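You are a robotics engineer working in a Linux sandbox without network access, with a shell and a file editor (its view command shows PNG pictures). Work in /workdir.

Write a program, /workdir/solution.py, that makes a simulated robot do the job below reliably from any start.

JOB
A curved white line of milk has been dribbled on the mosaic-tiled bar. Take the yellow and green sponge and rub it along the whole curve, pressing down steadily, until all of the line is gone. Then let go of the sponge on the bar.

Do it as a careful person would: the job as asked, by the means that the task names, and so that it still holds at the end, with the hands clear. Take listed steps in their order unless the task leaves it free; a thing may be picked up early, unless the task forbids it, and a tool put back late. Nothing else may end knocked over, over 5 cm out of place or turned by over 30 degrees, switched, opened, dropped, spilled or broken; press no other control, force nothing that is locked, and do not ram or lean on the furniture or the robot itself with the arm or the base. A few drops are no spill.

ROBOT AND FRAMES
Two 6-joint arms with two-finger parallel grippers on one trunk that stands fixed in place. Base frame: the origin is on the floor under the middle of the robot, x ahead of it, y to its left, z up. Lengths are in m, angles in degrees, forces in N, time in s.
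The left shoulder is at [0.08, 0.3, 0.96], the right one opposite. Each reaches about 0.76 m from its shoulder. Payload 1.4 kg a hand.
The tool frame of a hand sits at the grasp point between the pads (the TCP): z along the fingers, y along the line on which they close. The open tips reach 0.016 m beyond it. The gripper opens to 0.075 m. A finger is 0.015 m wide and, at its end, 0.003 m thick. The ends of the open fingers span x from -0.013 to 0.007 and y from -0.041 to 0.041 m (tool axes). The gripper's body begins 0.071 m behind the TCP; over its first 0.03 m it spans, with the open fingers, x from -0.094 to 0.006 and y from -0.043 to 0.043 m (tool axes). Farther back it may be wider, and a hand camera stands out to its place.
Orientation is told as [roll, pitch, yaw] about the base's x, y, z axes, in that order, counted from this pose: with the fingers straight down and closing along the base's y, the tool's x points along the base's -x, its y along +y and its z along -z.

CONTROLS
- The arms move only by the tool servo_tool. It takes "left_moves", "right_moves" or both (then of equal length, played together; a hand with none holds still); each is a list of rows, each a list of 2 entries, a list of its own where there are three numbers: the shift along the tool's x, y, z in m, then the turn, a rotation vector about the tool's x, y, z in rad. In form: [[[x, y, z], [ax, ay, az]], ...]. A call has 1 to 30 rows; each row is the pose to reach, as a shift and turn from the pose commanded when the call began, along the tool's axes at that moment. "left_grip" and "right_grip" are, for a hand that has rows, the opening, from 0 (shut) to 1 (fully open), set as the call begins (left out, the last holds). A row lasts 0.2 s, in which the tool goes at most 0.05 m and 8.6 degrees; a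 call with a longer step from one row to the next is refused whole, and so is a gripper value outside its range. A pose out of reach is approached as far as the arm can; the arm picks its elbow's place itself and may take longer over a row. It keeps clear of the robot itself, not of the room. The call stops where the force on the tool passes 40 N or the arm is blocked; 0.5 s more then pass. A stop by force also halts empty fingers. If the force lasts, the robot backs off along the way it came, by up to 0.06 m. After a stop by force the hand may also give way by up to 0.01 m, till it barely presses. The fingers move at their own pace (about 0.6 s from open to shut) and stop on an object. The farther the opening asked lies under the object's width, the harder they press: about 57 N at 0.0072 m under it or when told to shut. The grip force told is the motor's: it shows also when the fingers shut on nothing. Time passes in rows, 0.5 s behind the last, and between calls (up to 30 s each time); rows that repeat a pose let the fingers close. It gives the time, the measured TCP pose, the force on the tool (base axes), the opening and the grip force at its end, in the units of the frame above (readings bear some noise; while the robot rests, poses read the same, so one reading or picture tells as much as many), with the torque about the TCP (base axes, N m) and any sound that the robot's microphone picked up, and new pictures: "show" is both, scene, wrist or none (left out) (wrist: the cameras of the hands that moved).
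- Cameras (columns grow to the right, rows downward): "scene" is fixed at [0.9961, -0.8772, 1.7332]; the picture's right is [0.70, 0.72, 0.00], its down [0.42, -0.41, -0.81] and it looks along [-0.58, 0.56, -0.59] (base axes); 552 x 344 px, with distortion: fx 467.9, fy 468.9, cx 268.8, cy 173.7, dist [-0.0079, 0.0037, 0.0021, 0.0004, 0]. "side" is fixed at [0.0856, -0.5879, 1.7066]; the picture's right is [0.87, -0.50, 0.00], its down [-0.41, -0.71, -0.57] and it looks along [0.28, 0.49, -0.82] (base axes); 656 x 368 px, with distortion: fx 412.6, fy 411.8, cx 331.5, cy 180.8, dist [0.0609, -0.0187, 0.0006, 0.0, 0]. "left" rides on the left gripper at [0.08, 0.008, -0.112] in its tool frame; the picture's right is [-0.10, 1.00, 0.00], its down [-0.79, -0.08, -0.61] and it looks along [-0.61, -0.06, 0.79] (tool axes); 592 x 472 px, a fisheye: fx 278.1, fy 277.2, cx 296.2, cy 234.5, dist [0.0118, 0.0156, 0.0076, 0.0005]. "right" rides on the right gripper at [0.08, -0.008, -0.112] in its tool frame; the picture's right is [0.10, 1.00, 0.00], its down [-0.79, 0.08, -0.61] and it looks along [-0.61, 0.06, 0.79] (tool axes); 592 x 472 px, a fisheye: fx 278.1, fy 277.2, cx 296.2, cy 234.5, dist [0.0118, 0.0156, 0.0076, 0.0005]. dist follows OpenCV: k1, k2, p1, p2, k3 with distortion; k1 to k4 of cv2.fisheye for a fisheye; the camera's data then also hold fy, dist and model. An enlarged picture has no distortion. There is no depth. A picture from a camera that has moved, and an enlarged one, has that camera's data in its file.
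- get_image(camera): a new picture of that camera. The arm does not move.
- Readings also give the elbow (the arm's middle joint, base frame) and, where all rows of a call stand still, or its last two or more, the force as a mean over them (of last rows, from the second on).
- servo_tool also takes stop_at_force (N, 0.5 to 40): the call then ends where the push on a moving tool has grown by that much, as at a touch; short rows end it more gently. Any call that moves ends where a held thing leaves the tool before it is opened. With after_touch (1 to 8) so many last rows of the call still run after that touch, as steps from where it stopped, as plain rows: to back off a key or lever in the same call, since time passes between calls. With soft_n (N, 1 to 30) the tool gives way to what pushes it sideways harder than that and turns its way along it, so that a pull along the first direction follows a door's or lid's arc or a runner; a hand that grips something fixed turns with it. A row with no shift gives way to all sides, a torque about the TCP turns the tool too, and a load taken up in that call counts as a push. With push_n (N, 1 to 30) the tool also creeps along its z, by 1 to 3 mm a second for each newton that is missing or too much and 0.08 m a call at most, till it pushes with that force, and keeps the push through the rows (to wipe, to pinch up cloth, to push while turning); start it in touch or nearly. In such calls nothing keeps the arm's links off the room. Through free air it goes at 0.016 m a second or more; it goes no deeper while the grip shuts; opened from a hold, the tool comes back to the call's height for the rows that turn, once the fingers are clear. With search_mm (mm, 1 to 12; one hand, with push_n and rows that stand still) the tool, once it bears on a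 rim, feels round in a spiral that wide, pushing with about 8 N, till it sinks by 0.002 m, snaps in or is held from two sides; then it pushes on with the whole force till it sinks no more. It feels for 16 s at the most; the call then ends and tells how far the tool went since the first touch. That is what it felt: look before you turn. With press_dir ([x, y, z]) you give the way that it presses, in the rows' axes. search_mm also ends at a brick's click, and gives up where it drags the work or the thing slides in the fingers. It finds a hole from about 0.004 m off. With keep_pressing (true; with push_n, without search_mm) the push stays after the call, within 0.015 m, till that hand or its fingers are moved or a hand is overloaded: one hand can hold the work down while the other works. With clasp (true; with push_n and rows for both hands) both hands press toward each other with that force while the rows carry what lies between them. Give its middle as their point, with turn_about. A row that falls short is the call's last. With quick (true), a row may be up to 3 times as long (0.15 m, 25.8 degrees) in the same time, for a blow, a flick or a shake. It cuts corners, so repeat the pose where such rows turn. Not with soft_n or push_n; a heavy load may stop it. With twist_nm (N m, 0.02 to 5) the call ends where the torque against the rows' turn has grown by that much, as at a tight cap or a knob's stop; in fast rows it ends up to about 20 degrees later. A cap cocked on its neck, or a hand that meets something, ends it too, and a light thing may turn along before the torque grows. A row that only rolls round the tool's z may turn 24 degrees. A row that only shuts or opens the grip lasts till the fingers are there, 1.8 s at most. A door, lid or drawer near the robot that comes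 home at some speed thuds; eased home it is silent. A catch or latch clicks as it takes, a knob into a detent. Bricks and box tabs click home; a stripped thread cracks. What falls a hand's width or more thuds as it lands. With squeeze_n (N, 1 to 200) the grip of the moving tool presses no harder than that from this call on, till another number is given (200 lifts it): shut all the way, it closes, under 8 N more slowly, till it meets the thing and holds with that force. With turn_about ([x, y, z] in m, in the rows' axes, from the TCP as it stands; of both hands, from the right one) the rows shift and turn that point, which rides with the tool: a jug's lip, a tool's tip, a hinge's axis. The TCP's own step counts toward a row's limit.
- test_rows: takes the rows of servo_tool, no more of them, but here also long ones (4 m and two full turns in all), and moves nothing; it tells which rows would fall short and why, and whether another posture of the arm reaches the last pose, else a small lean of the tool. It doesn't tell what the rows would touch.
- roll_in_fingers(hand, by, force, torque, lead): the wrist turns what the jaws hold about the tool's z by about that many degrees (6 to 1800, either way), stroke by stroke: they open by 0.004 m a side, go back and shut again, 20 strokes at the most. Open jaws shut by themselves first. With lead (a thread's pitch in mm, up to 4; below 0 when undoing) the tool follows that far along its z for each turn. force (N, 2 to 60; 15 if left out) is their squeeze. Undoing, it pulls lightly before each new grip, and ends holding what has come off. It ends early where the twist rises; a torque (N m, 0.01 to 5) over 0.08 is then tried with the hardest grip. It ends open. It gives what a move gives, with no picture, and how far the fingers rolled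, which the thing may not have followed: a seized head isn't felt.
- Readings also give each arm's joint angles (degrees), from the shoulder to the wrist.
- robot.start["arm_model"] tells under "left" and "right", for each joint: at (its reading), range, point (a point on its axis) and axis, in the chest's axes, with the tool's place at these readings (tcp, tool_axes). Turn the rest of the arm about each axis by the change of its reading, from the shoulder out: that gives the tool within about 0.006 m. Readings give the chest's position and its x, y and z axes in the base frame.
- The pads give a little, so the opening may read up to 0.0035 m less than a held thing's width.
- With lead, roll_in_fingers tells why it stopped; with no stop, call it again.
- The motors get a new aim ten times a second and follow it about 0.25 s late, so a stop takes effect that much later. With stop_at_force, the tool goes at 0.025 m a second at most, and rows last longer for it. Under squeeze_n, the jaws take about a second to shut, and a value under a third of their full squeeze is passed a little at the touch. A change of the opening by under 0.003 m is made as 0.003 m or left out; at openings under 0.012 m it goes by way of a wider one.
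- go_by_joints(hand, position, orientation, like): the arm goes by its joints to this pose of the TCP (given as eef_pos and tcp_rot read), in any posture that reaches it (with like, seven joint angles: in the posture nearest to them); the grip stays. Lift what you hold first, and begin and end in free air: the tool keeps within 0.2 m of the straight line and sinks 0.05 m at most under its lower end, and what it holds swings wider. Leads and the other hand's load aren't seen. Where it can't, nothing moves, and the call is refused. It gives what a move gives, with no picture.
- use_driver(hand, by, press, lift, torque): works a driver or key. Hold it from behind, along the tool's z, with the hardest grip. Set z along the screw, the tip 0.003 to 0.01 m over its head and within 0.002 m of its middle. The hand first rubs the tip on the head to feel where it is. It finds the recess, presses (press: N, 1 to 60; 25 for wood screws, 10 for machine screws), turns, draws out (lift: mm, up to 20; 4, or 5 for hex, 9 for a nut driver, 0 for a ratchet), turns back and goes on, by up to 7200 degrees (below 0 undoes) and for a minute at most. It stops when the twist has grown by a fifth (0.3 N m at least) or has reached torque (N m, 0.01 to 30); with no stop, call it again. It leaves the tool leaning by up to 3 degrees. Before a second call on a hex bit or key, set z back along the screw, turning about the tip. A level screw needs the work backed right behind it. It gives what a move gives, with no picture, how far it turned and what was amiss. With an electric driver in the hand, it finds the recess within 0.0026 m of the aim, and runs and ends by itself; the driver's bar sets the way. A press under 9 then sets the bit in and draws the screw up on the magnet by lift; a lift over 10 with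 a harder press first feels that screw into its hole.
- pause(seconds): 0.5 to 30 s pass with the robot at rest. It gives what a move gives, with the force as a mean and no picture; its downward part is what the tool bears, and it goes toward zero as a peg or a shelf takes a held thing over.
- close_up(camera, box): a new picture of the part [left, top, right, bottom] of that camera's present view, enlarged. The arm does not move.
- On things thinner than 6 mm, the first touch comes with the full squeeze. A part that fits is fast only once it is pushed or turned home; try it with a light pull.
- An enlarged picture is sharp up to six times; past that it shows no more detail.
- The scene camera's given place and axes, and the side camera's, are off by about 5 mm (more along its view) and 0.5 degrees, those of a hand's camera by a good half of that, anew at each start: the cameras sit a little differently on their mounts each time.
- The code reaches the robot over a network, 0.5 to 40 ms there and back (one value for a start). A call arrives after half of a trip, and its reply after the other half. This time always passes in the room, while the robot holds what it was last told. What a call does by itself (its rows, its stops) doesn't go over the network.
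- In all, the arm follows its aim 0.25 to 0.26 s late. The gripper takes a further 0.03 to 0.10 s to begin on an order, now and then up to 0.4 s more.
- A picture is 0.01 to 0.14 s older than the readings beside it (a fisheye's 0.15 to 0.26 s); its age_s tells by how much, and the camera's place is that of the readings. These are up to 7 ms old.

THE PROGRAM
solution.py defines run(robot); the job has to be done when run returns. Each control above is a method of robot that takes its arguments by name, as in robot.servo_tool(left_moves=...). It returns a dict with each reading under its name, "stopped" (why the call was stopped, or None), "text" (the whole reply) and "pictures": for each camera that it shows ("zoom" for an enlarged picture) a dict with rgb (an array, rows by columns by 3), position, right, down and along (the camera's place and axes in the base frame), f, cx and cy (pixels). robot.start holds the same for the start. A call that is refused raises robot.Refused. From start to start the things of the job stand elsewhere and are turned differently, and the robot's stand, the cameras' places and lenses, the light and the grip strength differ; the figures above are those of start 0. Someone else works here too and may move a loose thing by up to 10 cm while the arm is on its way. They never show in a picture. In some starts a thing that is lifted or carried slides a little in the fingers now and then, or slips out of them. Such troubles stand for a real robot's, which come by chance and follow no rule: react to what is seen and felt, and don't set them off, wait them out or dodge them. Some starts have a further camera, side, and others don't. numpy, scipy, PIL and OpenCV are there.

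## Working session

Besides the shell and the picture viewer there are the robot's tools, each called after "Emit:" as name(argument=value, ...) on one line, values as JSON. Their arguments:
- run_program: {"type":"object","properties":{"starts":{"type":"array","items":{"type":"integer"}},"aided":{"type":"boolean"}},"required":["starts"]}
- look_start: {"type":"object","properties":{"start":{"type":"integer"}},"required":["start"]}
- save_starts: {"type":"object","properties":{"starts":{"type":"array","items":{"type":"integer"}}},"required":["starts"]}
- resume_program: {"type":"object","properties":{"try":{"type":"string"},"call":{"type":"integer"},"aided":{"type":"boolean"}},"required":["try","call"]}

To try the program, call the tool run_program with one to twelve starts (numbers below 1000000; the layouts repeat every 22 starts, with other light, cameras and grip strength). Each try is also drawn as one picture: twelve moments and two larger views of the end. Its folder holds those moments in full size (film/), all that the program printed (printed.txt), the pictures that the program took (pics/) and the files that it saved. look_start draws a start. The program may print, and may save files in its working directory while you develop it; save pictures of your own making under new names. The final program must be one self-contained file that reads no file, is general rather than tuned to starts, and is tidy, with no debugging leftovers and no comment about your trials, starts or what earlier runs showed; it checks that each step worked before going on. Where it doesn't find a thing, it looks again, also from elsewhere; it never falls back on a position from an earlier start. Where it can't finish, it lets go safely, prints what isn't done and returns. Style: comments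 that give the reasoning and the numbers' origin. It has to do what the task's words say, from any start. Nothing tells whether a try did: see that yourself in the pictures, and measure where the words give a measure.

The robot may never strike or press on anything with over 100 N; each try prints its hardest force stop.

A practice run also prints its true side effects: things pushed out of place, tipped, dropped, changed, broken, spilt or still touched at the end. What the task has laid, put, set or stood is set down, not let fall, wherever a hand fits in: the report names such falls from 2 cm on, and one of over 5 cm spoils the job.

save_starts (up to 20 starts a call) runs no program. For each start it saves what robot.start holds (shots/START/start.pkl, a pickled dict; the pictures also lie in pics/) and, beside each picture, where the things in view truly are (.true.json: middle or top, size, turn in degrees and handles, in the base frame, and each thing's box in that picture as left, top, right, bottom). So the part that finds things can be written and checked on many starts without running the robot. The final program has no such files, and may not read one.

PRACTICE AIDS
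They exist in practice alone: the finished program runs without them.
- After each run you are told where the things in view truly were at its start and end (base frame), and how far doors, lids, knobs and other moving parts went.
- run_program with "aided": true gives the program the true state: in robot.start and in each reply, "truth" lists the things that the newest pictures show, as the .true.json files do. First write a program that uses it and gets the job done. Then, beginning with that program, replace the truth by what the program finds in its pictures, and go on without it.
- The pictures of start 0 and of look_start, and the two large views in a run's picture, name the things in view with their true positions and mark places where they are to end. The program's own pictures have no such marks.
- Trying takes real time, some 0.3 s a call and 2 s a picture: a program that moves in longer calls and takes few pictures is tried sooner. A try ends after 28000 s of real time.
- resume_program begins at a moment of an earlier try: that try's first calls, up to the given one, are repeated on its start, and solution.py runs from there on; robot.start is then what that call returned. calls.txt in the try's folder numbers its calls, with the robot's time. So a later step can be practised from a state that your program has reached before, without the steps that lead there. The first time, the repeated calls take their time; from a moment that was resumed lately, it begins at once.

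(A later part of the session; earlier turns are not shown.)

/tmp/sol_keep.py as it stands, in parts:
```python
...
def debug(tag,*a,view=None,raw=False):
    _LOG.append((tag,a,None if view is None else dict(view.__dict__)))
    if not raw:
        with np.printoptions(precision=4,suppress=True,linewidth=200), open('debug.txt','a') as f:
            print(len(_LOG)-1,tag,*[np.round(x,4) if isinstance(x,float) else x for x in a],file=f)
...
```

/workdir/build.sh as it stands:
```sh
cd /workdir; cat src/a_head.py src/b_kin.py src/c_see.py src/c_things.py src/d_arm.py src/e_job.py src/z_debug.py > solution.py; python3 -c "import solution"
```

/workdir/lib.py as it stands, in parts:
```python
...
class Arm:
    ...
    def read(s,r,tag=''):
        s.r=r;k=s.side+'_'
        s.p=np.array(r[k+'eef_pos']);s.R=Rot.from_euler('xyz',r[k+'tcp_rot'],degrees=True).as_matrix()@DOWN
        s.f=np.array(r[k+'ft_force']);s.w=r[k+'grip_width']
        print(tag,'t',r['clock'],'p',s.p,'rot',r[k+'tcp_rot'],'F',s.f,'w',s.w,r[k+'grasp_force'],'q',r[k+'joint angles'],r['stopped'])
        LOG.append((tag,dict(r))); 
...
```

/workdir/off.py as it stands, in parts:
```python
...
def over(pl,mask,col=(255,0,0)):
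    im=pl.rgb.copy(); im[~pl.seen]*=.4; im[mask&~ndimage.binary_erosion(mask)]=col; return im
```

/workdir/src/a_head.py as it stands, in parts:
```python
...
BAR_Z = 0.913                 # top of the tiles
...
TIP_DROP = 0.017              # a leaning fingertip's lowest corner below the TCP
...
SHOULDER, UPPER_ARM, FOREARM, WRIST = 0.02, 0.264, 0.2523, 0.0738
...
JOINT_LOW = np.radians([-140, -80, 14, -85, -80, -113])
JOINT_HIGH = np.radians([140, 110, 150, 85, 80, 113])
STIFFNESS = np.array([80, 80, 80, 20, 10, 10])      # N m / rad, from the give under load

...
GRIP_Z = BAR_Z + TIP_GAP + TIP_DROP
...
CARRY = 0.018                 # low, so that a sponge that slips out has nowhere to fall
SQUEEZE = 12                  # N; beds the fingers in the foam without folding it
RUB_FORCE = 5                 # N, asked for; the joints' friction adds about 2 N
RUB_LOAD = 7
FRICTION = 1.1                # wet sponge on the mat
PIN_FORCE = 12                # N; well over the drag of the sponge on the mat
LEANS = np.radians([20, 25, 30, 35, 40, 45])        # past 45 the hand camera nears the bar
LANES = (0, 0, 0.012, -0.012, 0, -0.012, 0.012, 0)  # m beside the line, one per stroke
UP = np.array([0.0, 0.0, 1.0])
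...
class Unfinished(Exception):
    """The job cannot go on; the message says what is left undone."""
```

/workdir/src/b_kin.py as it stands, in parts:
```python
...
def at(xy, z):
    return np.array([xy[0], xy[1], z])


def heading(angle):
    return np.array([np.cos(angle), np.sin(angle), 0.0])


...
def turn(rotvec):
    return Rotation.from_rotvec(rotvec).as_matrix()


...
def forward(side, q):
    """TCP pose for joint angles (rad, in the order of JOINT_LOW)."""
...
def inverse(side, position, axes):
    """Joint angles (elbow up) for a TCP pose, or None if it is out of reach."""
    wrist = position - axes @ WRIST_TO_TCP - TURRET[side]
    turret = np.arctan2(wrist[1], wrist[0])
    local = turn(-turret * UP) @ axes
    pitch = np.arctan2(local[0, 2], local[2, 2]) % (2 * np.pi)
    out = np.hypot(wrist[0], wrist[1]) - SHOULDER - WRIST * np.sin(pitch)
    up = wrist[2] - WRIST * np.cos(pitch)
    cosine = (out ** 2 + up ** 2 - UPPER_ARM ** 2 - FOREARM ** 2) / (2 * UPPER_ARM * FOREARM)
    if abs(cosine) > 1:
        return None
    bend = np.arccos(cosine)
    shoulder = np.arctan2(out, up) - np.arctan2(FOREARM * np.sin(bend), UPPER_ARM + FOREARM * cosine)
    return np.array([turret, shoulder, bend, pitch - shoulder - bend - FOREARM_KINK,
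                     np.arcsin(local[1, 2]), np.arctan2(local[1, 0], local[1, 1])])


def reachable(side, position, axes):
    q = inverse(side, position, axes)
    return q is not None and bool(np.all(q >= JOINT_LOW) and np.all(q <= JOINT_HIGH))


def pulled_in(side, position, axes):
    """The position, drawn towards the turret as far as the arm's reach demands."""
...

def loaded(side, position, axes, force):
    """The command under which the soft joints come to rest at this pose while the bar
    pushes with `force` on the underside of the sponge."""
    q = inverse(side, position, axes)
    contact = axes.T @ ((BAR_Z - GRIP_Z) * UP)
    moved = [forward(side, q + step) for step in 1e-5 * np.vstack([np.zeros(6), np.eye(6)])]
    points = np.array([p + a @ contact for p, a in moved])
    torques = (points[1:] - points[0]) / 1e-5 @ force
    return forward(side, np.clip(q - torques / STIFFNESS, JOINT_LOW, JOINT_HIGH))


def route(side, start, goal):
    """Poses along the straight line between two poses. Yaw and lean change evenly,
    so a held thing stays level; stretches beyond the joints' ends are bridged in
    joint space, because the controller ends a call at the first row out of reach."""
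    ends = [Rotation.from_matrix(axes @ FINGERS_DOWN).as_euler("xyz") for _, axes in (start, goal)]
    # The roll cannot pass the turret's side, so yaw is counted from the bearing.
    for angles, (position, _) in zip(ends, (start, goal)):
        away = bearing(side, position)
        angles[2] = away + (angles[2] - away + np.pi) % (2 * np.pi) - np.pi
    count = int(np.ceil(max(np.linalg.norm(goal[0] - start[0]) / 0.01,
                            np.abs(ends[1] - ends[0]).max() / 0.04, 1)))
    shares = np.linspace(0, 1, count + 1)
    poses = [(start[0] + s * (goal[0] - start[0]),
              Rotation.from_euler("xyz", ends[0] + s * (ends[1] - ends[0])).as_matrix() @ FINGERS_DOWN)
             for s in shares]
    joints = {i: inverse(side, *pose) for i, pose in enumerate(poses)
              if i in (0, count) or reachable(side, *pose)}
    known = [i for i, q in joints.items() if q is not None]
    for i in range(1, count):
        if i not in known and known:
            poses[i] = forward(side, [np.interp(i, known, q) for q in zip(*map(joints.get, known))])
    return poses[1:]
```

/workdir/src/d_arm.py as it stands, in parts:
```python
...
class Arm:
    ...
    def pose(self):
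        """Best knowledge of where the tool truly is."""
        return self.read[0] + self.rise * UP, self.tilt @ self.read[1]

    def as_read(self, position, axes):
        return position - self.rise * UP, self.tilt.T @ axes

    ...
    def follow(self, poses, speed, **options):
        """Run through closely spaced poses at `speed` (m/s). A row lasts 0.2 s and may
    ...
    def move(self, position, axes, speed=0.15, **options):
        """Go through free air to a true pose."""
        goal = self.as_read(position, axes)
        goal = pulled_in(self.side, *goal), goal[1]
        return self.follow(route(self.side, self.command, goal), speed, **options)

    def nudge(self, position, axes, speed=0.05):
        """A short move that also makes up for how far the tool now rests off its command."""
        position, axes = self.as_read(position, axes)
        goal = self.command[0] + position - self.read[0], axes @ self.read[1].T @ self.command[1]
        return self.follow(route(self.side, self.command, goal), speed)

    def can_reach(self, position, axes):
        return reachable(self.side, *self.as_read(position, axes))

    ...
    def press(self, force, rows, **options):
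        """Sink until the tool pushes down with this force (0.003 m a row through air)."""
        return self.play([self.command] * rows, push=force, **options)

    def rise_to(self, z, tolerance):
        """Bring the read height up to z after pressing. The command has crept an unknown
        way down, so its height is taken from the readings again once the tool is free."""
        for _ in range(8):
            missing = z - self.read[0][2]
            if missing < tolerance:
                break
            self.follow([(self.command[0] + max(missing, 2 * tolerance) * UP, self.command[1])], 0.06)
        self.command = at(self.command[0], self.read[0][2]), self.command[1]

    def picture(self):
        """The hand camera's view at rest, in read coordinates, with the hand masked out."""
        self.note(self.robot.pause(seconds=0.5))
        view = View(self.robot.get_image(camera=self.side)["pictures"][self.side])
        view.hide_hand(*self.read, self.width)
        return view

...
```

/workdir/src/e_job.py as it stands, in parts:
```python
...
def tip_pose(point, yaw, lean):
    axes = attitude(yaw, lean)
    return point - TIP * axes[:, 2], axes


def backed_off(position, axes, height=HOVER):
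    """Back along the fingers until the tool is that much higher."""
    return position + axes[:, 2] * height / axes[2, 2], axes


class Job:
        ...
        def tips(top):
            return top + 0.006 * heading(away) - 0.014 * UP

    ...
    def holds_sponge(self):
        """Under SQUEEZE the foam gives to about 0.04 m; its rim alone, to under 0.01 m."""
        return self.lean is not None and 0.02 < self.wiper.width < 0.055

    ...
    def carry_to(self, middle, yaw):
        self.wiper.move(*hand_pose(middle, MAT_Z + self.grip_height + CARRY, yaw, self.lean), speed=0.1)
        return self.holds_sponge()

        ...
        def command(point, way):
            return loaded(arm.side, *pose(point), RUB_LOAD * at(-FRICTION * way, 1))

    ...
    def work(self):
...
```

```bash
cd /workdir && cat src/e_job.py
```

```text
# ---------------------------------------------------------------- the job

def hand_pose(middle, z, yaw, lean):
    """The tool pose that has the held sponge's middle over a point. Leaning fingers bite
    ahead of the TCP; a steep lean means a far line, where a grip further back adds reach."""
    ahead = np.interp(lean, LEANS[[0, -1]], [0.004, 0.014])
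    return at(middle, z) - ahead * heading(yaw), attitude(yaw, lean)


def tip_pose(point, yaw, lean):
    axes = attitude(yaw, lean)
    return point - TIP * axes[:, 2], axes


def backed_off(position, axes, height=HOVER):
    """Back along the fingers until the tool is that much higher."""
    return position + axes[:, 2] * height / axes[2, 2], axes


class Job:
    def __init__(self, robot):
        self.robot = robot
        self.arms = [Arm(robot, side) for side in ("right", "left")]
        self.wiper, self.holder = self.arms
        self.overview = {}       # each arm's view from its parking place
        self.rough = None        # points of the milk, good to about 0.015 m
        self.mat = None          # outline of the placemat as the wiper sees it
        self.pinned = False
        self.lean = None         # of the fingers in the sponge, while it is held
        self.grip_height = None  # of the TCP over the held sponge's underside
        self.rest = None         # where the sponge is put down: (middle, yaw)

    # ------------------------------------------------------------ looking

    def fixed_views(self):
        return [View(self.robot.get_image(camera=name)["pictures"][name])
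                for name in ("scene", "side") if name in self.robot.start["pictures"]]

    def survey(self):
        """Find the milk and the sponge roughly, and share out the work between the hands."""
        for arm in self.arms:
            arm.park()
        self.overview = {arm: arm.look() for arm in self.arms}
        # The parked arms may hide the bar from a fixed camera that saw it at the start.
        views = list(self.overview.values()) + [
            View(picture) for name, picture in self.robot.start["pictures"].items() if name in ("scene", "side")]
        self.rough = agreed_milk(views)
        for arm in self.arms:
            if self.rough is None:
                views.append(arm.look_at(WORK_AREA[0], height=0.28))
                arm.park()
                self.rough = agreed_milk(views)
        if self.rough is None:
            raise Unfinished("no milk was found")
        sponge = self.search_sponge(views)
        self.wiper, self.holder = sorted(
            self.arms, key=lambda arm: np.linalg.norm(sponge[0] - TURRET[arm.side]))
        return sponge

    def search_sponge(self, views=()):
        """The sponge from the given views, else from new ones from several places."""
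        def all_views():
            yield from views
            self.wiper.park()
            yield self.wiper.look()
            yield from self.fixed_views()
            for arm in [self.wiper] if self.pinned else self.arms:
                for place in ((0.62, 0.3), (0.42, 0.3), (0.55, 0.0)):
                    yield arm.look_at(np.array(place) * [1, np.sign(TURRET[arm.side][1])], height=0.25)
                arm.park()

        for view in all_views():
            sponge = find_sponge(view, *WORK_AREA)
            if sponge is not None:
                return sponge
        raise Unfinished("the sponge was not found lying flat on the bar")

    def see_milk(self, arm):
        """The milk and the mat's outline from close by, in this arm's own coordinates."""
        for height, swing, within in ((0.2, 0, 0.03), (0.24, 0.35, 0.13), (0.26, -0.35, 0.13)):
            view = arm.look_at(self.rough.mean(axis=0), height, swing)
            milk = milk_near(view, self.rough, within)
            # The rough outline is blown up by the cameras' disagreement, about 0.02 m.
            if milk is not None and np.ptp(milk, axis=0).max() > np.ptp(self.rough, axis=0).max() - 0.035:
                debug("milk", arm.side, milk.mean(axis=0), np.ptp(milk, axis=0), np.ptp(self.rough, axis=0))
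                self.rough = milk
                break
        return self.rough, mat_outline([view, self.overview[arm]], self.rough)

    # ------------------------------------------------------------ the sponge

    def in_reach(self, position, axes, spare=0.0):
        """Can the wiper come down to this pose from above, even if it lay `spare` farther?"""
        position = position + spare * heading(bearing(self.wiper.side, position))
        return all(self.wiper.can_reach(*pose) for pose in (
            (position, axes), (position + CARRY * UP, axes), backed_off(position, axes)))

    def wiping_lean(self, line):
        """The least lean of the fingers with which the sponge reaches the whole line."""
        yaw = bearing(self.wiper.side, line.mean(axis=0))
        return next((lean for lean in LEANS if all(
            self.in_reach(*hand_pose(point, GRIP_Z, yaw, lean)) for point in line)), LEANS[-1])

    def plan_grip(self, top, yaw, least_lean):
        """(yaw, lean) of a grip across the sponge's short side with the fingers closing
        level, or None. The lean is kept for wiping, so the sponge stays flat."""
        away = bearing(self.wiper.side, top)
        way = away + skew(yaw - away)
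        return next(((way, lean) for lean in LEANS[LEANS >= least_lean]
                     if self.in_reach(*hand_pose(top, GRIP_Z, way, lean), spare=0.01)), None)

    def settle_over(self, sponge, aim):
        """Hover over the pose aim(top, yaw) and correct by sight until the sponge lies as
        expected; it may have been moved meanwhile. Returns (the sponge as last seen or
        None, the pose or None). The descent is thus measured from the hand itself."""
        arm, pose = self.wiper, aim(*sponge)
        for attempt in range(5):
            hover = backed_off(*pose)
            near = attempt and np.linalg.norm(hover[0] - arm.pose[0]) < 0.02
            (arm.nudge if near else arm.move)(*hover)
            expected, sponge = sponge, find_sponge(arm.look(), sponge[0], 0.2, by_size=True)
            if sponge is None:
                break
            pose = aim(*sponge)
            miss = pose[1].T @ (backed_off(*pose)[0] - arm.pose[0])
            twist = Rotation.from_matrix(pose[1].T @ arm.pose[1]).magnitude()
            debug("hover", sponge, miss, np.degrees(twist))
            # The jaws clear the sponge by 0.0075 m a side; the descent mends the rest.
            if abs(miss[1]) < 0.004 and np.linalg.norm(miss) < 0.012 and twist < 0.06:
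                return sponge, pose
            if np.linalg.norm(sponge[0] - expected[0]) > 0.04 or not self.in_reach(*pose):
                break
        return sponge, None

    def slide_sponge(self, sponge, least_lean):
        """Far out, the wrist can only grip a sponge that points at the robot. So two
        fingertips are pressed into its top to turn it that way and, if need be, to draw
        it closer. They sit just beyond its middle: any nearer, friction rolls it over."""
        arm = self.wiper
        away = bearing(arm.side, sponge[0])
        crosswise = skew(sponge[1] - away)

        def tips(top):
            return top + 0.006 * heading(away) - 0.014 * UP

        # The hand swings evenly about its bearing, where it reaches farthest.
        plans = [(twist, lean) for twist in crosswise * np.array([0.9, 0.6, 0.3, 0]) for lean in LEANS]
        twist, lean = next(((twist, lean) for twist, lean in plans if self.in_reach(
            *tip_pose(tips(sponge[0]), away + twist / 2, lean), spare=0.01)), (0, LEANS[-1]))
        sponge, pose = self.settle_over(sponge, lambda top, _: tip_pose(tips(top), away + twist / 2, lean))
        if pose is not None:
            (top, yaw), inward = sponge, -heading(away)
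            needed = next((way for way in np.arange(0, 0.15, 0.01)
                           if self.plan_grip(top + (way - 0.01) * inward, yaw - twist, least_lean)), 0.15)
            # The bar surely reaches as near as the mat or the milk that lie on it.
            near_edge = (self.rough if self.mat is None else self.mat)[..., 0].min()
            way = np.clip((top[0] - near_edge - SPONGE[0] / 2) / -inward[0], 0, needed)
            debug("slide", top, np.degrees([crosswise, twist, lean]), needed, way)
            arm.set_grip(0.45)
            arm.nudge(*backed_off(*pose, 0.02))
            arm.nudge(*pose)
            debug("sliding", pose[0], arm.pose[0], arm.force)
            # The soft wrist trails its command by about a tenth of the turn.
            for place in (top, top + way * inward):
                arm.move(*tip_pose(tips(place), away - 0.6 * twist, lean), speed=0.04)
                debug("sliding", place, arm.pose[0], arm.force, view=arm.picture())
            arm.move(*backed_off(*arm.pose), speed=0.05)
            arm.set_grip(1)
            sponge = find_sponge(arm.look(), top + way * inward, 0.2, by_size=True)
            debug("slid", sponge)
        return sponge

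    def straddle(self, position, axes):
        """Lower the open fingers beside the sponge until they feel the bar, then raise
        them to gripping height. False if they land on the sponge instead."""
        arm = self.wiper
        arm.nudge(*backed_off(position, axes, 0.025))
        arm.nudge(position, axes)
        arm.press(3, 12)
        debug("touch", position, arm.pose[0] - position, arm.force)
        # On the foam they would stop 0.025 m higher than on the bar.
        if arm.pose[0][2] > position[2] - TIP_GAP + 0.013:
            return False
        arm.rise = BAR_Z + TIP_DROP - arm.read[0][2]
        arm.rise_to(arm.read[0][2] + TIP_GAP, 0.002)
        return True

    def holds_sponge(self):
        """Under SQUEEZE the foam gives to about 0.04 m; its rim alone, to under 0.01 m."""
        return self.lean is not None and 0.02 < self.wiper.width < 0.055

    def take_sponge(self, sponge, least_lean):
        arm = self.wiper
        for _ in range(8):
            sponge = sponge or self.search_sponge()
            grip = self.plan_grip(*sponge, least_lean)
            if grip is None:
                sponge = self.slide_sponge(sponge, least_lean)
                continue
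            way, lean = grip
            sponge, pose = self.settle_over(
                sponge, lambda top, yaw: hand_pose(top, top[2] + GRIP_Z - SPONGE_TOP, way + skew(yaw - way), lean))
            if pose is None:
                continue
            if not self.straddle(*pose):
                arm.rise_to(arm.read[0][2] + 0.04, 0.005)
                continue
            debug("down", arm.pose[0], np.degrees(grip), arm.force, view=arm.picture())
            arm.set_grip(0, squeeze_n=SQUEEZE)
            self.lean, self.grip_height = lean, arm.pose[0][2] - BAR_Z
            self.rest = self.rest or (self.resting_place(sponge[0][:2]), way)
            arm.move(arm.pose[0] + CARRY * UP, pose[1], speed=0.05)
            debug("lifted", arm.width, self.grip_height, view=arm.picture())
            if self.holds_sponge():
                return
            self.let_go()
            sponge = None
        raise Unfinished("the sponge could not be gripped")

    def resting_place(self, found):
        """Where the sponge was found, which may be at the bar's very edge, so up to 0.04 m
        closer to the milk as long as it stays on the bare tiles."""
        inward = self.rough.mean(axis=0) - found
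        places = found + np.outer([0.04, 0.03, 0.02, 0.01], inward / np.linalg.norm(inward))
        return next((place for place in places
                     if self.mat is None or depth_inside(self.mat, place) < -0.07), found)

    def carry_to(self, middle, yaw):
        self.wiper.move(*hand_pose(middle, MAT_Z + self.grip_height + CARRY, yaw, self.lean), speed=0.1)
        return self.holds_sponge()

    def let_go(self):
        """Open the fingers and draw them back, out of the sponge's sides."""
        arm = self.wiper
        arm.set_grip(1)
        self.lean = None
        arm.move(*backed_off(*arm.pose), speed=0.05)

    def put_down(self):
        """Set the sponge on the tiles and only then open the fingers. One that is
        already sliding out is set down on the spot."""
        arm, (middle, yaw) = self.wiper, self.rest
        if not self.in_reach(*hand_pose(middle, GRIP_Z, yaw, self.lean)):
            yaw = bearing(arm.side, middle)
        if self.holds_sponge() and self.carry_to(middle, yaw):
            arm.move(*hand_pose(middle, BAR_Z + self.grip_height + 0.004, yaw, self.lean), speed=0.04)
            arm.press(2, 6)
            debug("set down", arm.pose[0], arm.force)
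            arm.rise_to(arm.read[0][2] + 0.002, 0.002)
        self.let_go()

    # ------------------------------------------------------------ the mat

    def pin_mat(self):
        """Hold the mat down with the free hand's open fingertips: loose, it slides with
        the sponge and shakes the milk apart. In line with the strokes, their drag
        cannot turn it; 0.17 m away, the two hands clear each other."""
        arm = self.holder
        milk, mat = self.see_milk(arm)
        if mat is None:
            arm.park()
            return
        line = centre_line(milk)
        chord = (line[-1] - line[0]) / np.linalg.norm(line[-1] - line[0])
        spots = line.mean(axis=0) + np.mgrid[-0.3:0.31:0.01, -0.3:0.31:0.01].reshape(2, -1).T
        gap = np.linalg.norm(spots[:, None] - line, axis=2).min(axis=1)
        lever = np.abs((spots - line.mean(axis=0)) @ [-chord[1], chord[0]])
        own_side = (spots[:, 1] - line[:, 1].mean()) * TURRET[arm.side][1] > 0
        order = np.argsort(lever + 0.3 * gap + 5 * np.maximum(0.17 - gap, 0))
        for spot in spots[order][(own_side & (gap > 0.13))[order]]:
            if depth_inside(mat, spot) < 0.045:      # room for both fingertips
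                continue
            for lean in np.radians([10, 20, 30]):
                touch, axes = at(spot, MAT_Z + TIP_DROP), attitude(bearing(arm.side, spot), lean)
                if arm.can_reach(touch, axes) and arm.can_reach(touch + 0.06 * UP, axes):
                    arm.move(touch + 0.06 * UP, axes)
                    arm.move(touch + 0.02 * UP, axes, speed=0.05)
                    self.pinned = True
                    for _ in range(3):
                        arm.press(PIN_FORCE, 20, keep_pressing=True)
                        debug("pin", spot, arm.pose[0], arm.force, cv2.boundingRect((mat * 1000).astype(np.int32)))
                        if arm.force[2] > 0.6 * PIN_FORCE and arm.pose[0][2] < touch[2] + 0.015:
                            return
                    raise Unfinished("the placemat could not be held down")
        raise Unfinished("there is no place to hold the placemat")

    def unpin_mat(self):
        if self.pinned:
            self.holder.rise_to(self.holder.read[0][2] + 0.05, 0.005)
            self.pinned = False

    # ------------------------------------------------------------ wiping

    def rub(self, line):
        """Stroke to and fro along the line without lifting, until done or the sponge is lost."""
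        arm = self.wiper
        yaw = bearing(arm.side, line.mean(axis=0))
        tangent = np.gradient(ndimage.gaussian_filter1d(line, 2, axis=0, mode="nearest"), axis=0)
        tangent /= np.linalg.norm(tangent, axis=1, keepdims=True)

        def pose(point):
            # Pressed, the foam gives about 0.005 m.
            position, axes = arm.as_read(*hand_pose(point, MAT_Z + self.grip_height - 0.005, yaw, self.lean))
            return pulled_in(arm.side, position, axes), axes

        def command(point, way):
            return loaded(arm.side, *pose(point), RUB_LOAD * at(-FRICTION * way, 1))

        if not self.carry_to(line[0], yaw):
            return
        arm.follow([(pose(line[0])[0] + 0.008 * UP, pose(line[0])[1])], 0.04)
        arm.follow([command(line[0], np.zeros(2))], 0.04, push=RUB_FORCE)
        debug("pressed", arm.read[0] - pose(line[0])[0], arm.force)
        for stroke, lane in enumerate(LANES):
            way = -1 if stroke % 2 else 1
            points = (line + lane * tangent[:, ::-1] * [-1, 1])[::way]
            commands = [command(point, way * direction) for point, direction in zip(points, tangent[::way])]
            half = len(commands) // 2
            done = arm.follow(commands[:half], 0.045, push=RUB_FORCE)
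            debug("stroke", pose(points[half - 1]), way * tangent[::way][half - 1], arm.command, arm.read, arm.force, arm.width, done, raw=True)
            done = done and arm.follow(commands[half:], 0.045, push=RUB_FORCE)
            debug("stroke", pose(points[-1]), way * tangent[::way][-1], arm.command, arm.read, arm.force, arm.width, done, raw=True)
            if not (done and self.holds_sponge()):
                break
        debug("rubbed", done, arm.width, view=arm.picture())
        # Ease off sideways first, so that the sponge does not flick when it comes free.
        here = (arm.read[0] + (hand_pose([0, 0], 0, yaw, self.lean)[0] * -1))[:2]
        arm.follow([command(here, np.zeros(2))], 0.05)
        arm.follow([pose(here)], 0.05)
        arm.rise_to(pose(here)[0][2] + 0.005 + CARRY, 0.005)

    def work(self):
        sponge = self.survey()
        self.pin_mat()
        milk, self.mat = self.see_milk(self.wiper)
        left = milk
        for _ in range(4):
            line = centre_line(left)
            # Start, and so also end, at the end far from the holding hand.
            if (line[0, 1] - line[-1, 1]) * TURRET[self.holder.side][1] > 0:
                line = line[::-1]
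            debug("line", line[::5], np.degrees(self.wiping_lean(line)))
            self.take_sponge(sponge, self.wiping_lean(line))
            self.rub(line)
            self.put_down()
            sponge = find_sponge(self.wiper.look(), self.rest[0], 0.2, by_size=True)
            debug("rests", sponge, self.rest)
            debug("inspect", milk, self.mat, raw=True)
            left = milk_left(self.wiper.look_at(milk.mean(axis=0)), milk, self.mat)
            debug("left", None if left is None else (len(left), left.mean(axis=0)))
            if left is None:
                break
        else:
            raise Unfinished("some milk is left")

    def stand_back(self):
        if self.lean is not None:
            self.put_down()
        self.unpin_mat()
        for arm in self.arms:
            arm.park()


def run(robot):
    job = Job(robot)
    try:
        job.work()
    except (Unfinished, robot.Refused) as trouble:
        print(f"Not done: {trouble}")
    job.stand_back()
    debug("second", view=job.holder.look_at(job.rough.mean(axis=0))); job.holder.park()
```

```bash
cd /workdir && cp -r src src_v1 && python3 - <<'EOF'
import re
def sub(path, old, new, count=1):
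    s=open(path).read()
    assert old in s, (path, old)
    open(path,'w').write(s.replace(old,new,count))

sub('src/a_head.py','np.array([80, 80, 80, 20, 10, 10])','np.array([80, 80, 80, 10, 10, 10])')
sub('src/a_head.py','''RUB_FORCE = 5                 # N, asked for; the joints' friction adds about 2 N
RUB_LOAD = 7
FRICTION = 1.1                # wet sponge on the mat
''','''RUB_FORCE = 5                 # N, as asked of the controller
RUB_LOAD = 8.5                # N that this puts on the joints, with their own friction
FRICTION = 0.8                # of the sponge on the bar or the mat
SLIDE_FORCE = 4               # N; makes the fingertips dent the pad enough to turn the sponge
''')
sub('src/b_kin.py','''    """Joint angles (elbow up) for a TCP pose, or None if it is out of reach."""''','''    """Joint angles (elbow up) for a TCP pose; beyond the arm's reach the elbow is straight."""''')
sub('src/b_kin.py','''    cosine = (out ** 2 + up ** 2 - UPPER_ARM ** 2 - FOREARM ** 2) / (2 * UPPER_ARM * FOREARM)
    if abs(cosine) > 1:
        return None
''','''    cosine = np.clip((out ** 2 + up ** 2 - UPPER_ARM ** 2 - FOREARM ** 2) / (2 * UPPER_ARM * FOREARM), -1, 1)
''')
sub('src/b_kin.py','''    return q is not None and bool(np.all(q >= JOINT_LOW) and np.all(q <= JOINT_HIGH))''','''    return bool(np.all(q >= JOINT_LOW) and np.all(q <= JOINT_HIGH))''')
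sub('src/b_kin.py','''def loaded(side, position, axes, force):
    """The command under which the soft joints come to rest at this pose while the bar
    pushes with `force` on the underside of the sponge."""
    q = inverse(side, position, axes)
    contact = axes.T @ ((BAR_Z - GRIP_Z) * UP)
''','''def loaded(side, position, axes, force, drop):
    """The command under which the soft joints come to rest at this pose while `force`
    acts on the tool, `drop` below the TCP. A command that merely lies deeper would
    also shove sideways, with half of the force."""
    q = inverse(side, position, axes)
    contact = axes.T @ (-drop * UP)
''')
sub('src/b_kin.py','''    joints = {i: inverse(side, *pose) for i, pose in enumerate(poses)
              if i in (0, count) or reachable(side, *pose)}
    known = [i for i, q in joints.items() if q is not None]
    for i in range(1, count):
        if i not in known and known:
            poses[i] = forward(side, [np.interp(i, known, q) for q in zip(*map(joints.get, known))])
''','''    known = [i for i, pose in enumerate(poses) if i in (0, count) or reachable(side, *pose)]
    joints = np.transpose([inverse(side, *poses[i]) for i in known])
    for i in set(range(count)) - set(known):
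        poses[i] = forward(side, [np.interp(i, known, angles) for angles in joints])
''')
sub('src/d_arm.py','''        """Bring the read height up to z after pressing. The command has crept an unknown
        way down, so its height is taken from the readings again once the tool is free."""
        for _ in range(8):
            missing = z - self.read[0][2]
            if missing < tolerance:
                break
            self.follow([(self.command[0] + max(missing, 2 * tolerance) * UP, self.command[1])], 0.06)
        self.command = at(self.command[0], self.read[0][2]), self.command[1]
''','''        """Bring the read height up to z after pressing. The command has crept an unknown
        way down, so its place is taken from the readings again once the tool is free."""
        for _ in range(8):
            missing = z - self.read[0][2]
            debug("rise", missing, self.read[0], self.force)
            if missing < tolerance:
                break
            self.follow([(self.command[0] + max(missing, 2 * tolerance) * UP, self.command[1])], 0.06)
        self.command = self.read[0], self.command[1]
''')
sub('src/d_arm.py','''    def can_reach(self, position, axes):''','''    def bear_on(self, position, axes, force, speed):
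        """Go to a true pose at which `force` acts on the fingertips."""
        goal = self.as_read(position, axes)
        goal = loaded(self.side, pulled_in(self.side, *goal), goal[1], force, TIP_DROP)
        return self.follow(route(self.side, self.command, goal), speed)

    def can_reach(self, position, axes):''')

sub('src/e_job.py','''        it closer. They sit just beyond its middle: any nearer, friction rolls it over."""''','''        it closer. They sit just beyond its middle: much nearer, friction rolls it over."""''')
sub('src/e_job.py','''            return top + 0.006 * heading(away) - 0.014 * UP''','''            return top + 0.004 * heading(away) - 0.003 * UP''')
sub('src/e_job.py','''            arm.nudge(*backed_off(*pose, 0.02))
            arm.nudge(*pose)
            debug("sliding", pose[0], arm.pose[0], arm.force)
            # The soft wrist trails its command by about a tenth of the turn.
            for place in (top, top + way * inward):
                arm.move(*tip_pose(tips(place), away - 0.6 * twist, lean), speed=0.04)
                debug("sliding", place, arm.pose[0], arm.force, view=arm.picture())
            arm.move(*backed_off(*arm.pose), speed=0.05)
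''','''            arm.nudge(*backed_off(*pose, 0.012))
            arm.nudge(*pose)
            debug("sliding", pose[0], arm.pose[0], arm.force)
            # The hand rests a little off its command, and will keep doing so.
            offset = arm.command[0] - arm.read[0]
            for share, pull in ((0.5, 0), (-0.5, 0), (-0.5, way)):
                position, axes = tip_pose(tips(top) + pull * inward + offset, away + share * twist, lean)
                arm.bear_on(position, axes, SLIDE_FORCE * (UP - FRICTION * np.sign(pull) * inward), 0.04)
                debug("sliding", position - offset, arm.pose[0], arm.force, view=arm.picture())
            arm.move(position, axes, speed=0.05)
            arm.move(*backed_off(position, axes), speed=0.05)
''')
sub('src/e_job.py','''                    arm.move(touch + 0.02 * UP, axes, speed=0.05)
                    self.pinned = True
                    for _ in range(3):
                        arm.press(PIN_FORCE, 20, keep_pressing=True)
                        debug("pin", spot, arm.pose[0], arm.force, cv2.boundingRect((mat * 1000).astype(np.int32)))
                        if arm.force[2] > 0.6 * PIN_FORCE and arm.pose[0][2] < touch[2] + 0.015:
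                            return
                    raise Unfinished("the placemat could not be held down")
''','''                    arm.move(touch + 0.02 * UP, axes, speed=0.05)
                    arm.nudge(touch, axes, speed=0.03)
                    debug("pin0", spot, arm.pose[0], arm.force, arm.command[0] - arm.read[0])
                    self.pinned = touch, axes
                    arm.bear_on(touch, axes, PIN_FORCE * UP, 0.04)
                    debug("pin", spot, arm.pose[0], arm.force, arm.command[0] - arm.read[0], cv2.boundingRect((mat * 1000).astype(np.int32)))
                    if arm.force[2] > 0.5 * PIN_FORCE and arm.pose[0][2] < touch[2] + 0.015:
                        return
                    raise Unfinished("the placemat could not be held down")
''')
sub('src/e_job.py','''            self.holder.rise_to(self.holder.read[0][2] + 0.05, 0.005)
            self.pinned = False
''','''            (position, axes), self.pinned = self.pinned, None
            self.holder.move(position, axes, speed=0.05)
            self.holder.move(position + 0.06 * UP, axes, speed=0.05)
''')
sub('src/e_job.py','''        self.pinned = False
        self.lean = None ''','''        self.pinned = None       # the holder's pose while it holds the mat
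        self.lean = None ''')
s=open('src/e_job.py').read()
a=s.index('        def command(point, way):'); b=s.index('    def work(self):')
s=s[:a]+'''        def command(point, way):
            return loaded(arm.side, *pose(point), RUB_LOAD * at(-FRICTION * way, 1), self.grip_height)

        if not self.carry_to(line[0], yaw):
            return
        arm.follow([pose(line[0])], 0.04)
        arm.follow([command(line[0], np.zeros(2))], 0.04, push=RUB_FORCE)
        debug("pressed", arm.read[0] - pose(line[0])[0], arm.force)
        # What the model of the give misses differs with the way of the stroke, so each way
        # learns a correction of its own from the readings, twice a stroke.
        trims = np.zeros((2, 2))
        for stroke, lane in enumerate(LANES):
            way, trim = (-1) ** stroke, trims[stroke % 2]
            points = line + lane * tangent[:, ::-1] * [-1, 1]
            for half in np.array_split(np.arange(len(line))[::way], 2):
                done = arm.follow([command(points[i] + trim, way * tangent[i]) for i in half], 0.045, push=RUB_FORCE)
                here = points[half[-1]]
                debug("stroke", pose(here), way * tangent[half[-1]], arm.command, arm.read, arm.force, arm.width, done, raw=True)
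                debug("err", (arm.read[0] - pose(here)[0]) * 1000, trim * 1000, arm.force, arm.width, done)
                trim[:] = np.clip(trim + 0.7 * (pose(here)[0] - arm.read[0])[:2], -0.03, 0.03)
                if not (done and self.holds_sponge()):
                    break
            if not (done and self.holds_sponge()):
                break
        debug("rubbed", done, arm.width, view=arm.picture())
        # Ease off sideways first, so that the sponge does not flick when it comes free.
        here = here + trims.mean(axis=0)
        arm.follow([command(here, np.zeros(2)), pose(here)], 0.05)
        arm.rise_to(pose(here)[0][2] + 0.005 + CARRY, 0.005)

'''+s[b:]
open('src/e_job.py','w').write(s)
EOF
sh build.sh && echo ok
```

```text
ok
```

Emit:
run_program(starts=[1,16,13])

```text
start 1: the program ran to its end; ended at 134 s after 97 calls; force stops 0; side effects: none; picture: runs/016_start1/film.png
truly, at the start (base frame, m): sponge middle [0.627, -0.196, 0.929]; placemat middle [0.645, 0.157, 0.914], turned -90.0 degrees
truly, at the end (base frame, m): sponge middle [0.62, -0.175, 0.929]; mug middle [0.279, 0.657, 0.961], turned -130.0 degrees; placemat middle [0.639, 0.156, 0.914], turned -90.0 degrees

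start 16: the program ran to its end; ended at 131 s after 91 calls; force stops 0; side effects: none; picture: runs/016_start16/film.png
truly, at the start (base frame, m): sponge middle [0.553, -0.024, 0.929]; placemat middle [0.545, 0.257, 0.914], turned -90.0 degrees
truly, at the end (base frame, m): sponge middle [0.566, -0.035, 0.929]; placemat middle [0.536, 0.247, 0.914], turned -90.0 degrees

start 13: the program ran to its end; ended at 173 s after 96 calls; force stops 0; side effects: wing sponge tipped; picture: runs/016_start13/film.png
truly, at the start (base frame, m): sponge middle [0.623, -0.32, 0.929]; mug middle [0.129, 0.557, 0.961], turned -130.0 degrees; placemat middle [0.495, 0.057, 0.914], turned -90.0 degrees; coffee bean jar middle [0.22, 0.69, 0.973], turned -90.0 degrees; ground coffee glass middle [0.36, 0.72, 0.951], turned -90.0 degrees
truly, at the end (base frame, m): sponge middle [0.622, -0.264, 0.945]; placemat middle [0.495, 0.058, 0.914], turned -90.0 degrees; mug middle [0.129, 0.557, 0.961], turned -130.0 degrees; coffee bean jar middle [0.22, 0.69, 0.973], turned -90.0 degrees
```

```bash
cd /workdir && for r in 016_start1 016_start13; do echo == $r; cat runs/$r/printed.txt; grep -vE "sponge fit|^ \[|end s|look " runs/$r/debug.txt | cut -c1-330; done
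```

```text
== 016_start1
9 milk left [0.5922 0.0283] [0.078  0.1485] [0.086 0.162]
10 pin0 [0.567  0.2774] [0.5678 0.2777 0.9374] [ 5.8 -0.3  1.8] [-0.0005 -0.0007  0.0026]
11 pin [0.567  0.2774] [0.5658 0.2784 0.9316] [ 3.9 -0.5 12. ] [-0.0425  0.0022 -0.0567] (483, -74, 322, 453)
14 milk right [0.6009 0.0433] [0.078  0.1485] [0.078  0.1485]
15 line [[ 0.5717 -0.0388]
20 hover (array([ 0.63  , -0.2019,  0.9457]), np.float64(1.8577433490007156)) [ 0.0022 -0.0118  0.0032] 1.4396
25 hover (array([ 0.6324, -0.2029,  0.9445]), np.float64(1.8520120856277547)) [-0.0109  0.0002 -0.0087] 1.499
30 hover (array([ 0.6311, -0.2023,  0.9452]), np.float64(1.8569957817730907)) [ 0.      0.0002 -0.0017] 0.1071
31 slide [ 0.6311 -0.2023  0.9452] [-83.4968 -75.1471  45.    ] 0.0 0.0
32 sliding [ 0.6249 -0.1964  0.9535] [ 0.6267 -0.1954  0.9613] [-10.2  -3.4  -1.8]
33 sliding [ 0.6249 -0.1964  0.9535] [ 0.627  -0.1946  0.9534] [2.1 2.2 7.6]
34 sliding [ 0.6274 -0.21    0.9535] [ 0.6333 -0.2086  0.9545] [3.  1.4 5.6]
35 sliding [ 0.6274 -0.21    0.9535] [ 0.6333 -0.2087  0.9543] [-1.5  0.7  4. ]
40 slid (array([ 0.6335, -0.2089,  0.9434]), np.float64(-0.005778252344782989))
45 hover (array([ 0.6261, -0.2146,  0.9466]), np.float64(0.021086311985922715)) [-0.001  -0.0067 -0.0126] 1.1907
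50 hover (array([ 0.6259, -0.2177,  0.9471]), np.float64(3.156506155863994)) [ 0.0015 -0.0048  0.0003] 0.4927
55 hover (array([ 0.6258, -0.2179,  0.9471]), np.float64(0.013164853150203382)) [ 0.0018 -0.0002 -0.0001] 0.2782
56 touch [ 0.6118 -0.2181  0.9421] [ 0.0053 -0.0002 -0.0116] [2.  1.8 6. ]
57 rise 0.01 [ 0.6171 -0.2183  0.93  ] [2.  1.8 6. ]
58 rise 0.0095 [ 0.6169 -0.2183  0.9305] [-3.   0.   1.4]
59 rise 0.0071 [ 0.6145 -0.2189  0.9329] [-5.1 -0.3 -1.9]
60 rise 0.001 [ 0.6155 -0.2187  0.939 ] [-3.3 -0.6 -1.8]
61 down [ 0.6155 -0.2187  0.939 ] [-0.3311 45.    ] [-3.3 -0.6 -1.8]
62 lifted 0.0361 0.0299
63 pressed [ 0.     -0.003  -0.0035] [ 1.9  0.8 10.3]
65 err [ 2.8507 18.2529 -2.6   ] [0. 0.] [ 1.  -4.   9.5] 0.0363 True
66 incomplete right stopped in row 12 (right hand): the arm was blocked; the commanded pose is now the measured one ['stops so far: 1', 'stopped in row 12 (right hand): the arm was blocked; the commanded pose is now the measured one'] [40.8, 59.8, 0.0, 34.0, 36.6, 94.6, 5.0]
68 err [10.7784  8.5119  6.9   ] [ -1.9955 -12.777 ] [1.6 1.1 1.2] 0.0361 False
69 rubbed False 0.0361
70 rise 0.016 [0.5445 0.1069 0.9479] [-8.9 -8.6 -2.3]
71 rise 0.0125 [0.54   0.1025 0.9514] [-4.7 -2.5 -1.4]
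72 incomplete right None ['right hand out of reach, approached as far as the arm can: row 2 (row 2: the arm is stretched; short by 0.007 m and 0.0 degrees)', 'stops so far: 1'] [40.9, 65.4, 0.0, 16.5, 55.4, 95.1, 6.0]
73 rise 0.0058 [0.5389 0.1012 0.9581] [-2.8 -2.1 -0.1]
74 incomplete right None ['right hand out of reach, approached as far as the arm can: row 1 (row 1: the arm is stretched; short by 0.008 m and 0.0 degrees)', 'stops so far: 1'] [40.9, 65.3, 0.0, 16.1, 55.8, 95.1, 6.0]
75 rise 0.0032 [0.5384 0.1008 0.9607] [-1.4 -1.8  1.8]
76 set down [ 0.6105 -0.1752  0.9416] [4.2 1.5 3.2]
77 rise 0.002 [ 0.6105 -0.1752  0.9416] [4.2 1.5 3.2]
78 rise 0.0019 [ 0.6102 -0.1751  0.9417] [0.  0.  0.9]
83 rests (array([ 0.6239, -0.1762,  0.9452]), np.float64(0.013576448747584785)) (array([ 0.622 , -0.1781]), np.float64(-0.005778252344782908))
87 rim [-0.0048  0.7228  0.9977  1.1902] 1.0
88 left None
91 second
== 016_start13
10 milk left [ 0.4421 -0.0583] [0.075  0.1485] [0.084 0.154]
11 pin0 [0.4363 0.1929] [0.4374 0.1918 0.9312] [ 6.3 -2.5  2.6] [-0.0009  0.0015  0.003 ]
12 pin [0.4363 0.1929] [0.4372 0.192  0.9295] [ 2.7 -0.3 11.3] [-0.0118  0.0045 -0.0257] (330, -185, 328, 468)
15 milk right [ 0.4444 -0.0596] [0.075  0.1485] [0.075  0.1485]
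16 line [[ 0.4115 -0.1367]
22 hover (array([ 0.6288, -0.3225,  0.9433]), np.float64(1.3277843908932645)) [0.0027 0.0001 0.0021] 1.6231
23 slide [ 0.6288 -0.3225  0.9433] [76.2887 68.6598 40.    ] 0.0 0.0
24 sliding [ 0.6241 -0.3281  0.9526] [ 0.6222 -0.3308  0.9617] [-1.8 -0.5  2.4]
25 sliding [ 0.6241 -0.3281  0.9526] [ 0.6251 -0.3297  0.9519] [ 0.1 -2.7  8.9]
26 sliding [ 0.6245 -0.3165  0.9526] [ 0.6283 -0.3165  0.953 ] [-7.5 -0.9  4.8]
27 sliding [ 0.6245 -0.3165  0.9526] [ 0.6284 -0.3163  0.953 ] [-6.1 -1.1  4.3]
33 slid (array([ 0.6239, -0.306 ,  0.9441]), np.float64(0.3405719707508175))
39 hover (array([ 0.6249, -0.3092,  0.9465]), np.float64(3.4550132181424504)) [ 0.0006 -0.0038 -0.0003] 0.7678
40 touch [ 0.6153 -0.3123  0.9415] [ 0.0025 -0.001  -0.0091] [ 4.5 -0.6  6.3]
41 rise 0.01 [ 0.6178 -0.3133  0.933 ] [ 4.5 -0.6  6.3]
42 rise 0.0095 [ 0.6171 -0.3126  0.9335] [-12.9   1.7  -2.7]
43 rise -0.0001 [ 0.6175 -0.3131  0.9431] [-11.2   1.8  -2.9]
44 down [ 0.6175 -0.3131  0.9401] [19.5133 35.    ] [-11.2   1.8  -2.9]
45 lifted 0.0238 0.0273
46 pressed [ 0.0008  0.0007 -0.0022] [-0.6 -1.3 11.5]
48 err [ 5.1996 15.9527 -1.7   ] [0. 0.] [-2.2 -7.5  7.5] 0.0238 True
50 err [-3.4243  4.4672 -0.8   ] [ -3.6397 -11.1669] [ 1.2 -6.   8.1] 0.0238 True
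52 err [ 1.1996 -5.8473 -3.2   ] [0. 0.] [1.  7.7 8.4] 0.0238 True
54 err [-12.5856  -2.9013  -3.8   ] [-0.8397  4.0931] [4.4 6.5 8.4] 0.0238 True
56 err [ 3.3776  6.5794 -1.4   ] [ -1.2427 -14.2939] [-0.6 -4.5  7.4] 0.0238 True
58 err [-2.649   0.7209 -0.8   ] [ -3.6071 -18.8995] [ 0.7 -6.6  6.6] 0.0238 True
60 err [ 5.6217  0.926  -3.    ] [7.9702 6.124 ] [0.3 5.1 8.6] 0.0238 True
62 err [-10.1042   2.7272  -3.3   ] [4.035  5.4758] [4.2 5.3 6.6] 0.0238 True
64 err [ 7.0996  9.8527 -1.7   ] [ -1.7528 -19.4042] [-1.5 -7.1  7.8] 0.0238 True
66 err [-1.9243  1.2672 -0.9   ] [ -6.7225 -26.3011] [ 0.2 -7.   6.6] 0.0238 True
68 err [13.9217  7.426  -3.5   ] [11.108   3.5667] [1.6 6.8 8.6] 0.0238 True
70 err [-7.4042  4.4272 -3.8   ] [ 1.3628 -1.6315] [5.7 4.2 7.8] 0.0238 True
72 err [ 9.2776  8.5794 -2.1   ] [ -5.3755 -27.1881] [-5.5 -7.2  5.7] 0.0238 True
74 err [-0.949   3.4209 -1.3   ] [-11.8698 -30.    ] [ 0.2 -6.7  6.9] 0.0238 True
76 err [13.4996  8.6527 -4.5   ] [ 6.5458 -4.7305] [-0.6  4.5  8.3] 0.0238 True
78 err [-6.0856  3.9987 -4.5   ] [ -2.904  -10.7875] [4.7 4.7 7.8] 0.0238 True
79 rubbed True 0.0238
80 rise 0.019 [ 0.4061 -0.1359  0.9453] [-0.9  1.4  0.4]
81 rise 0.0037 [ 0.4074 -0.1376  0.9606] [-0.9  0.1 -3.8]
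82 set down [ 0.5969 -0.2825  0.9382] [4.5 0.9 2.7]
83 rise 0.002 [ 0.5969 -0.2825  0.9412] [4.5 0.9 2.7]
84 rise 0.002 [ 0.5966 -0.2821  0.9412] [1.2 0.3 1.8]
85 rise 0.0009 [ 0.5958 -0.2824  0.9423] [-3.1  0.3 -2.7]
88 rests None (array([ 0.6014, -0.2768]), np.float64(0.34057197075081763))
92 rim [-0.0339  0.5454  0.7244  0.9666] 1.0
93 left None
96 second
```

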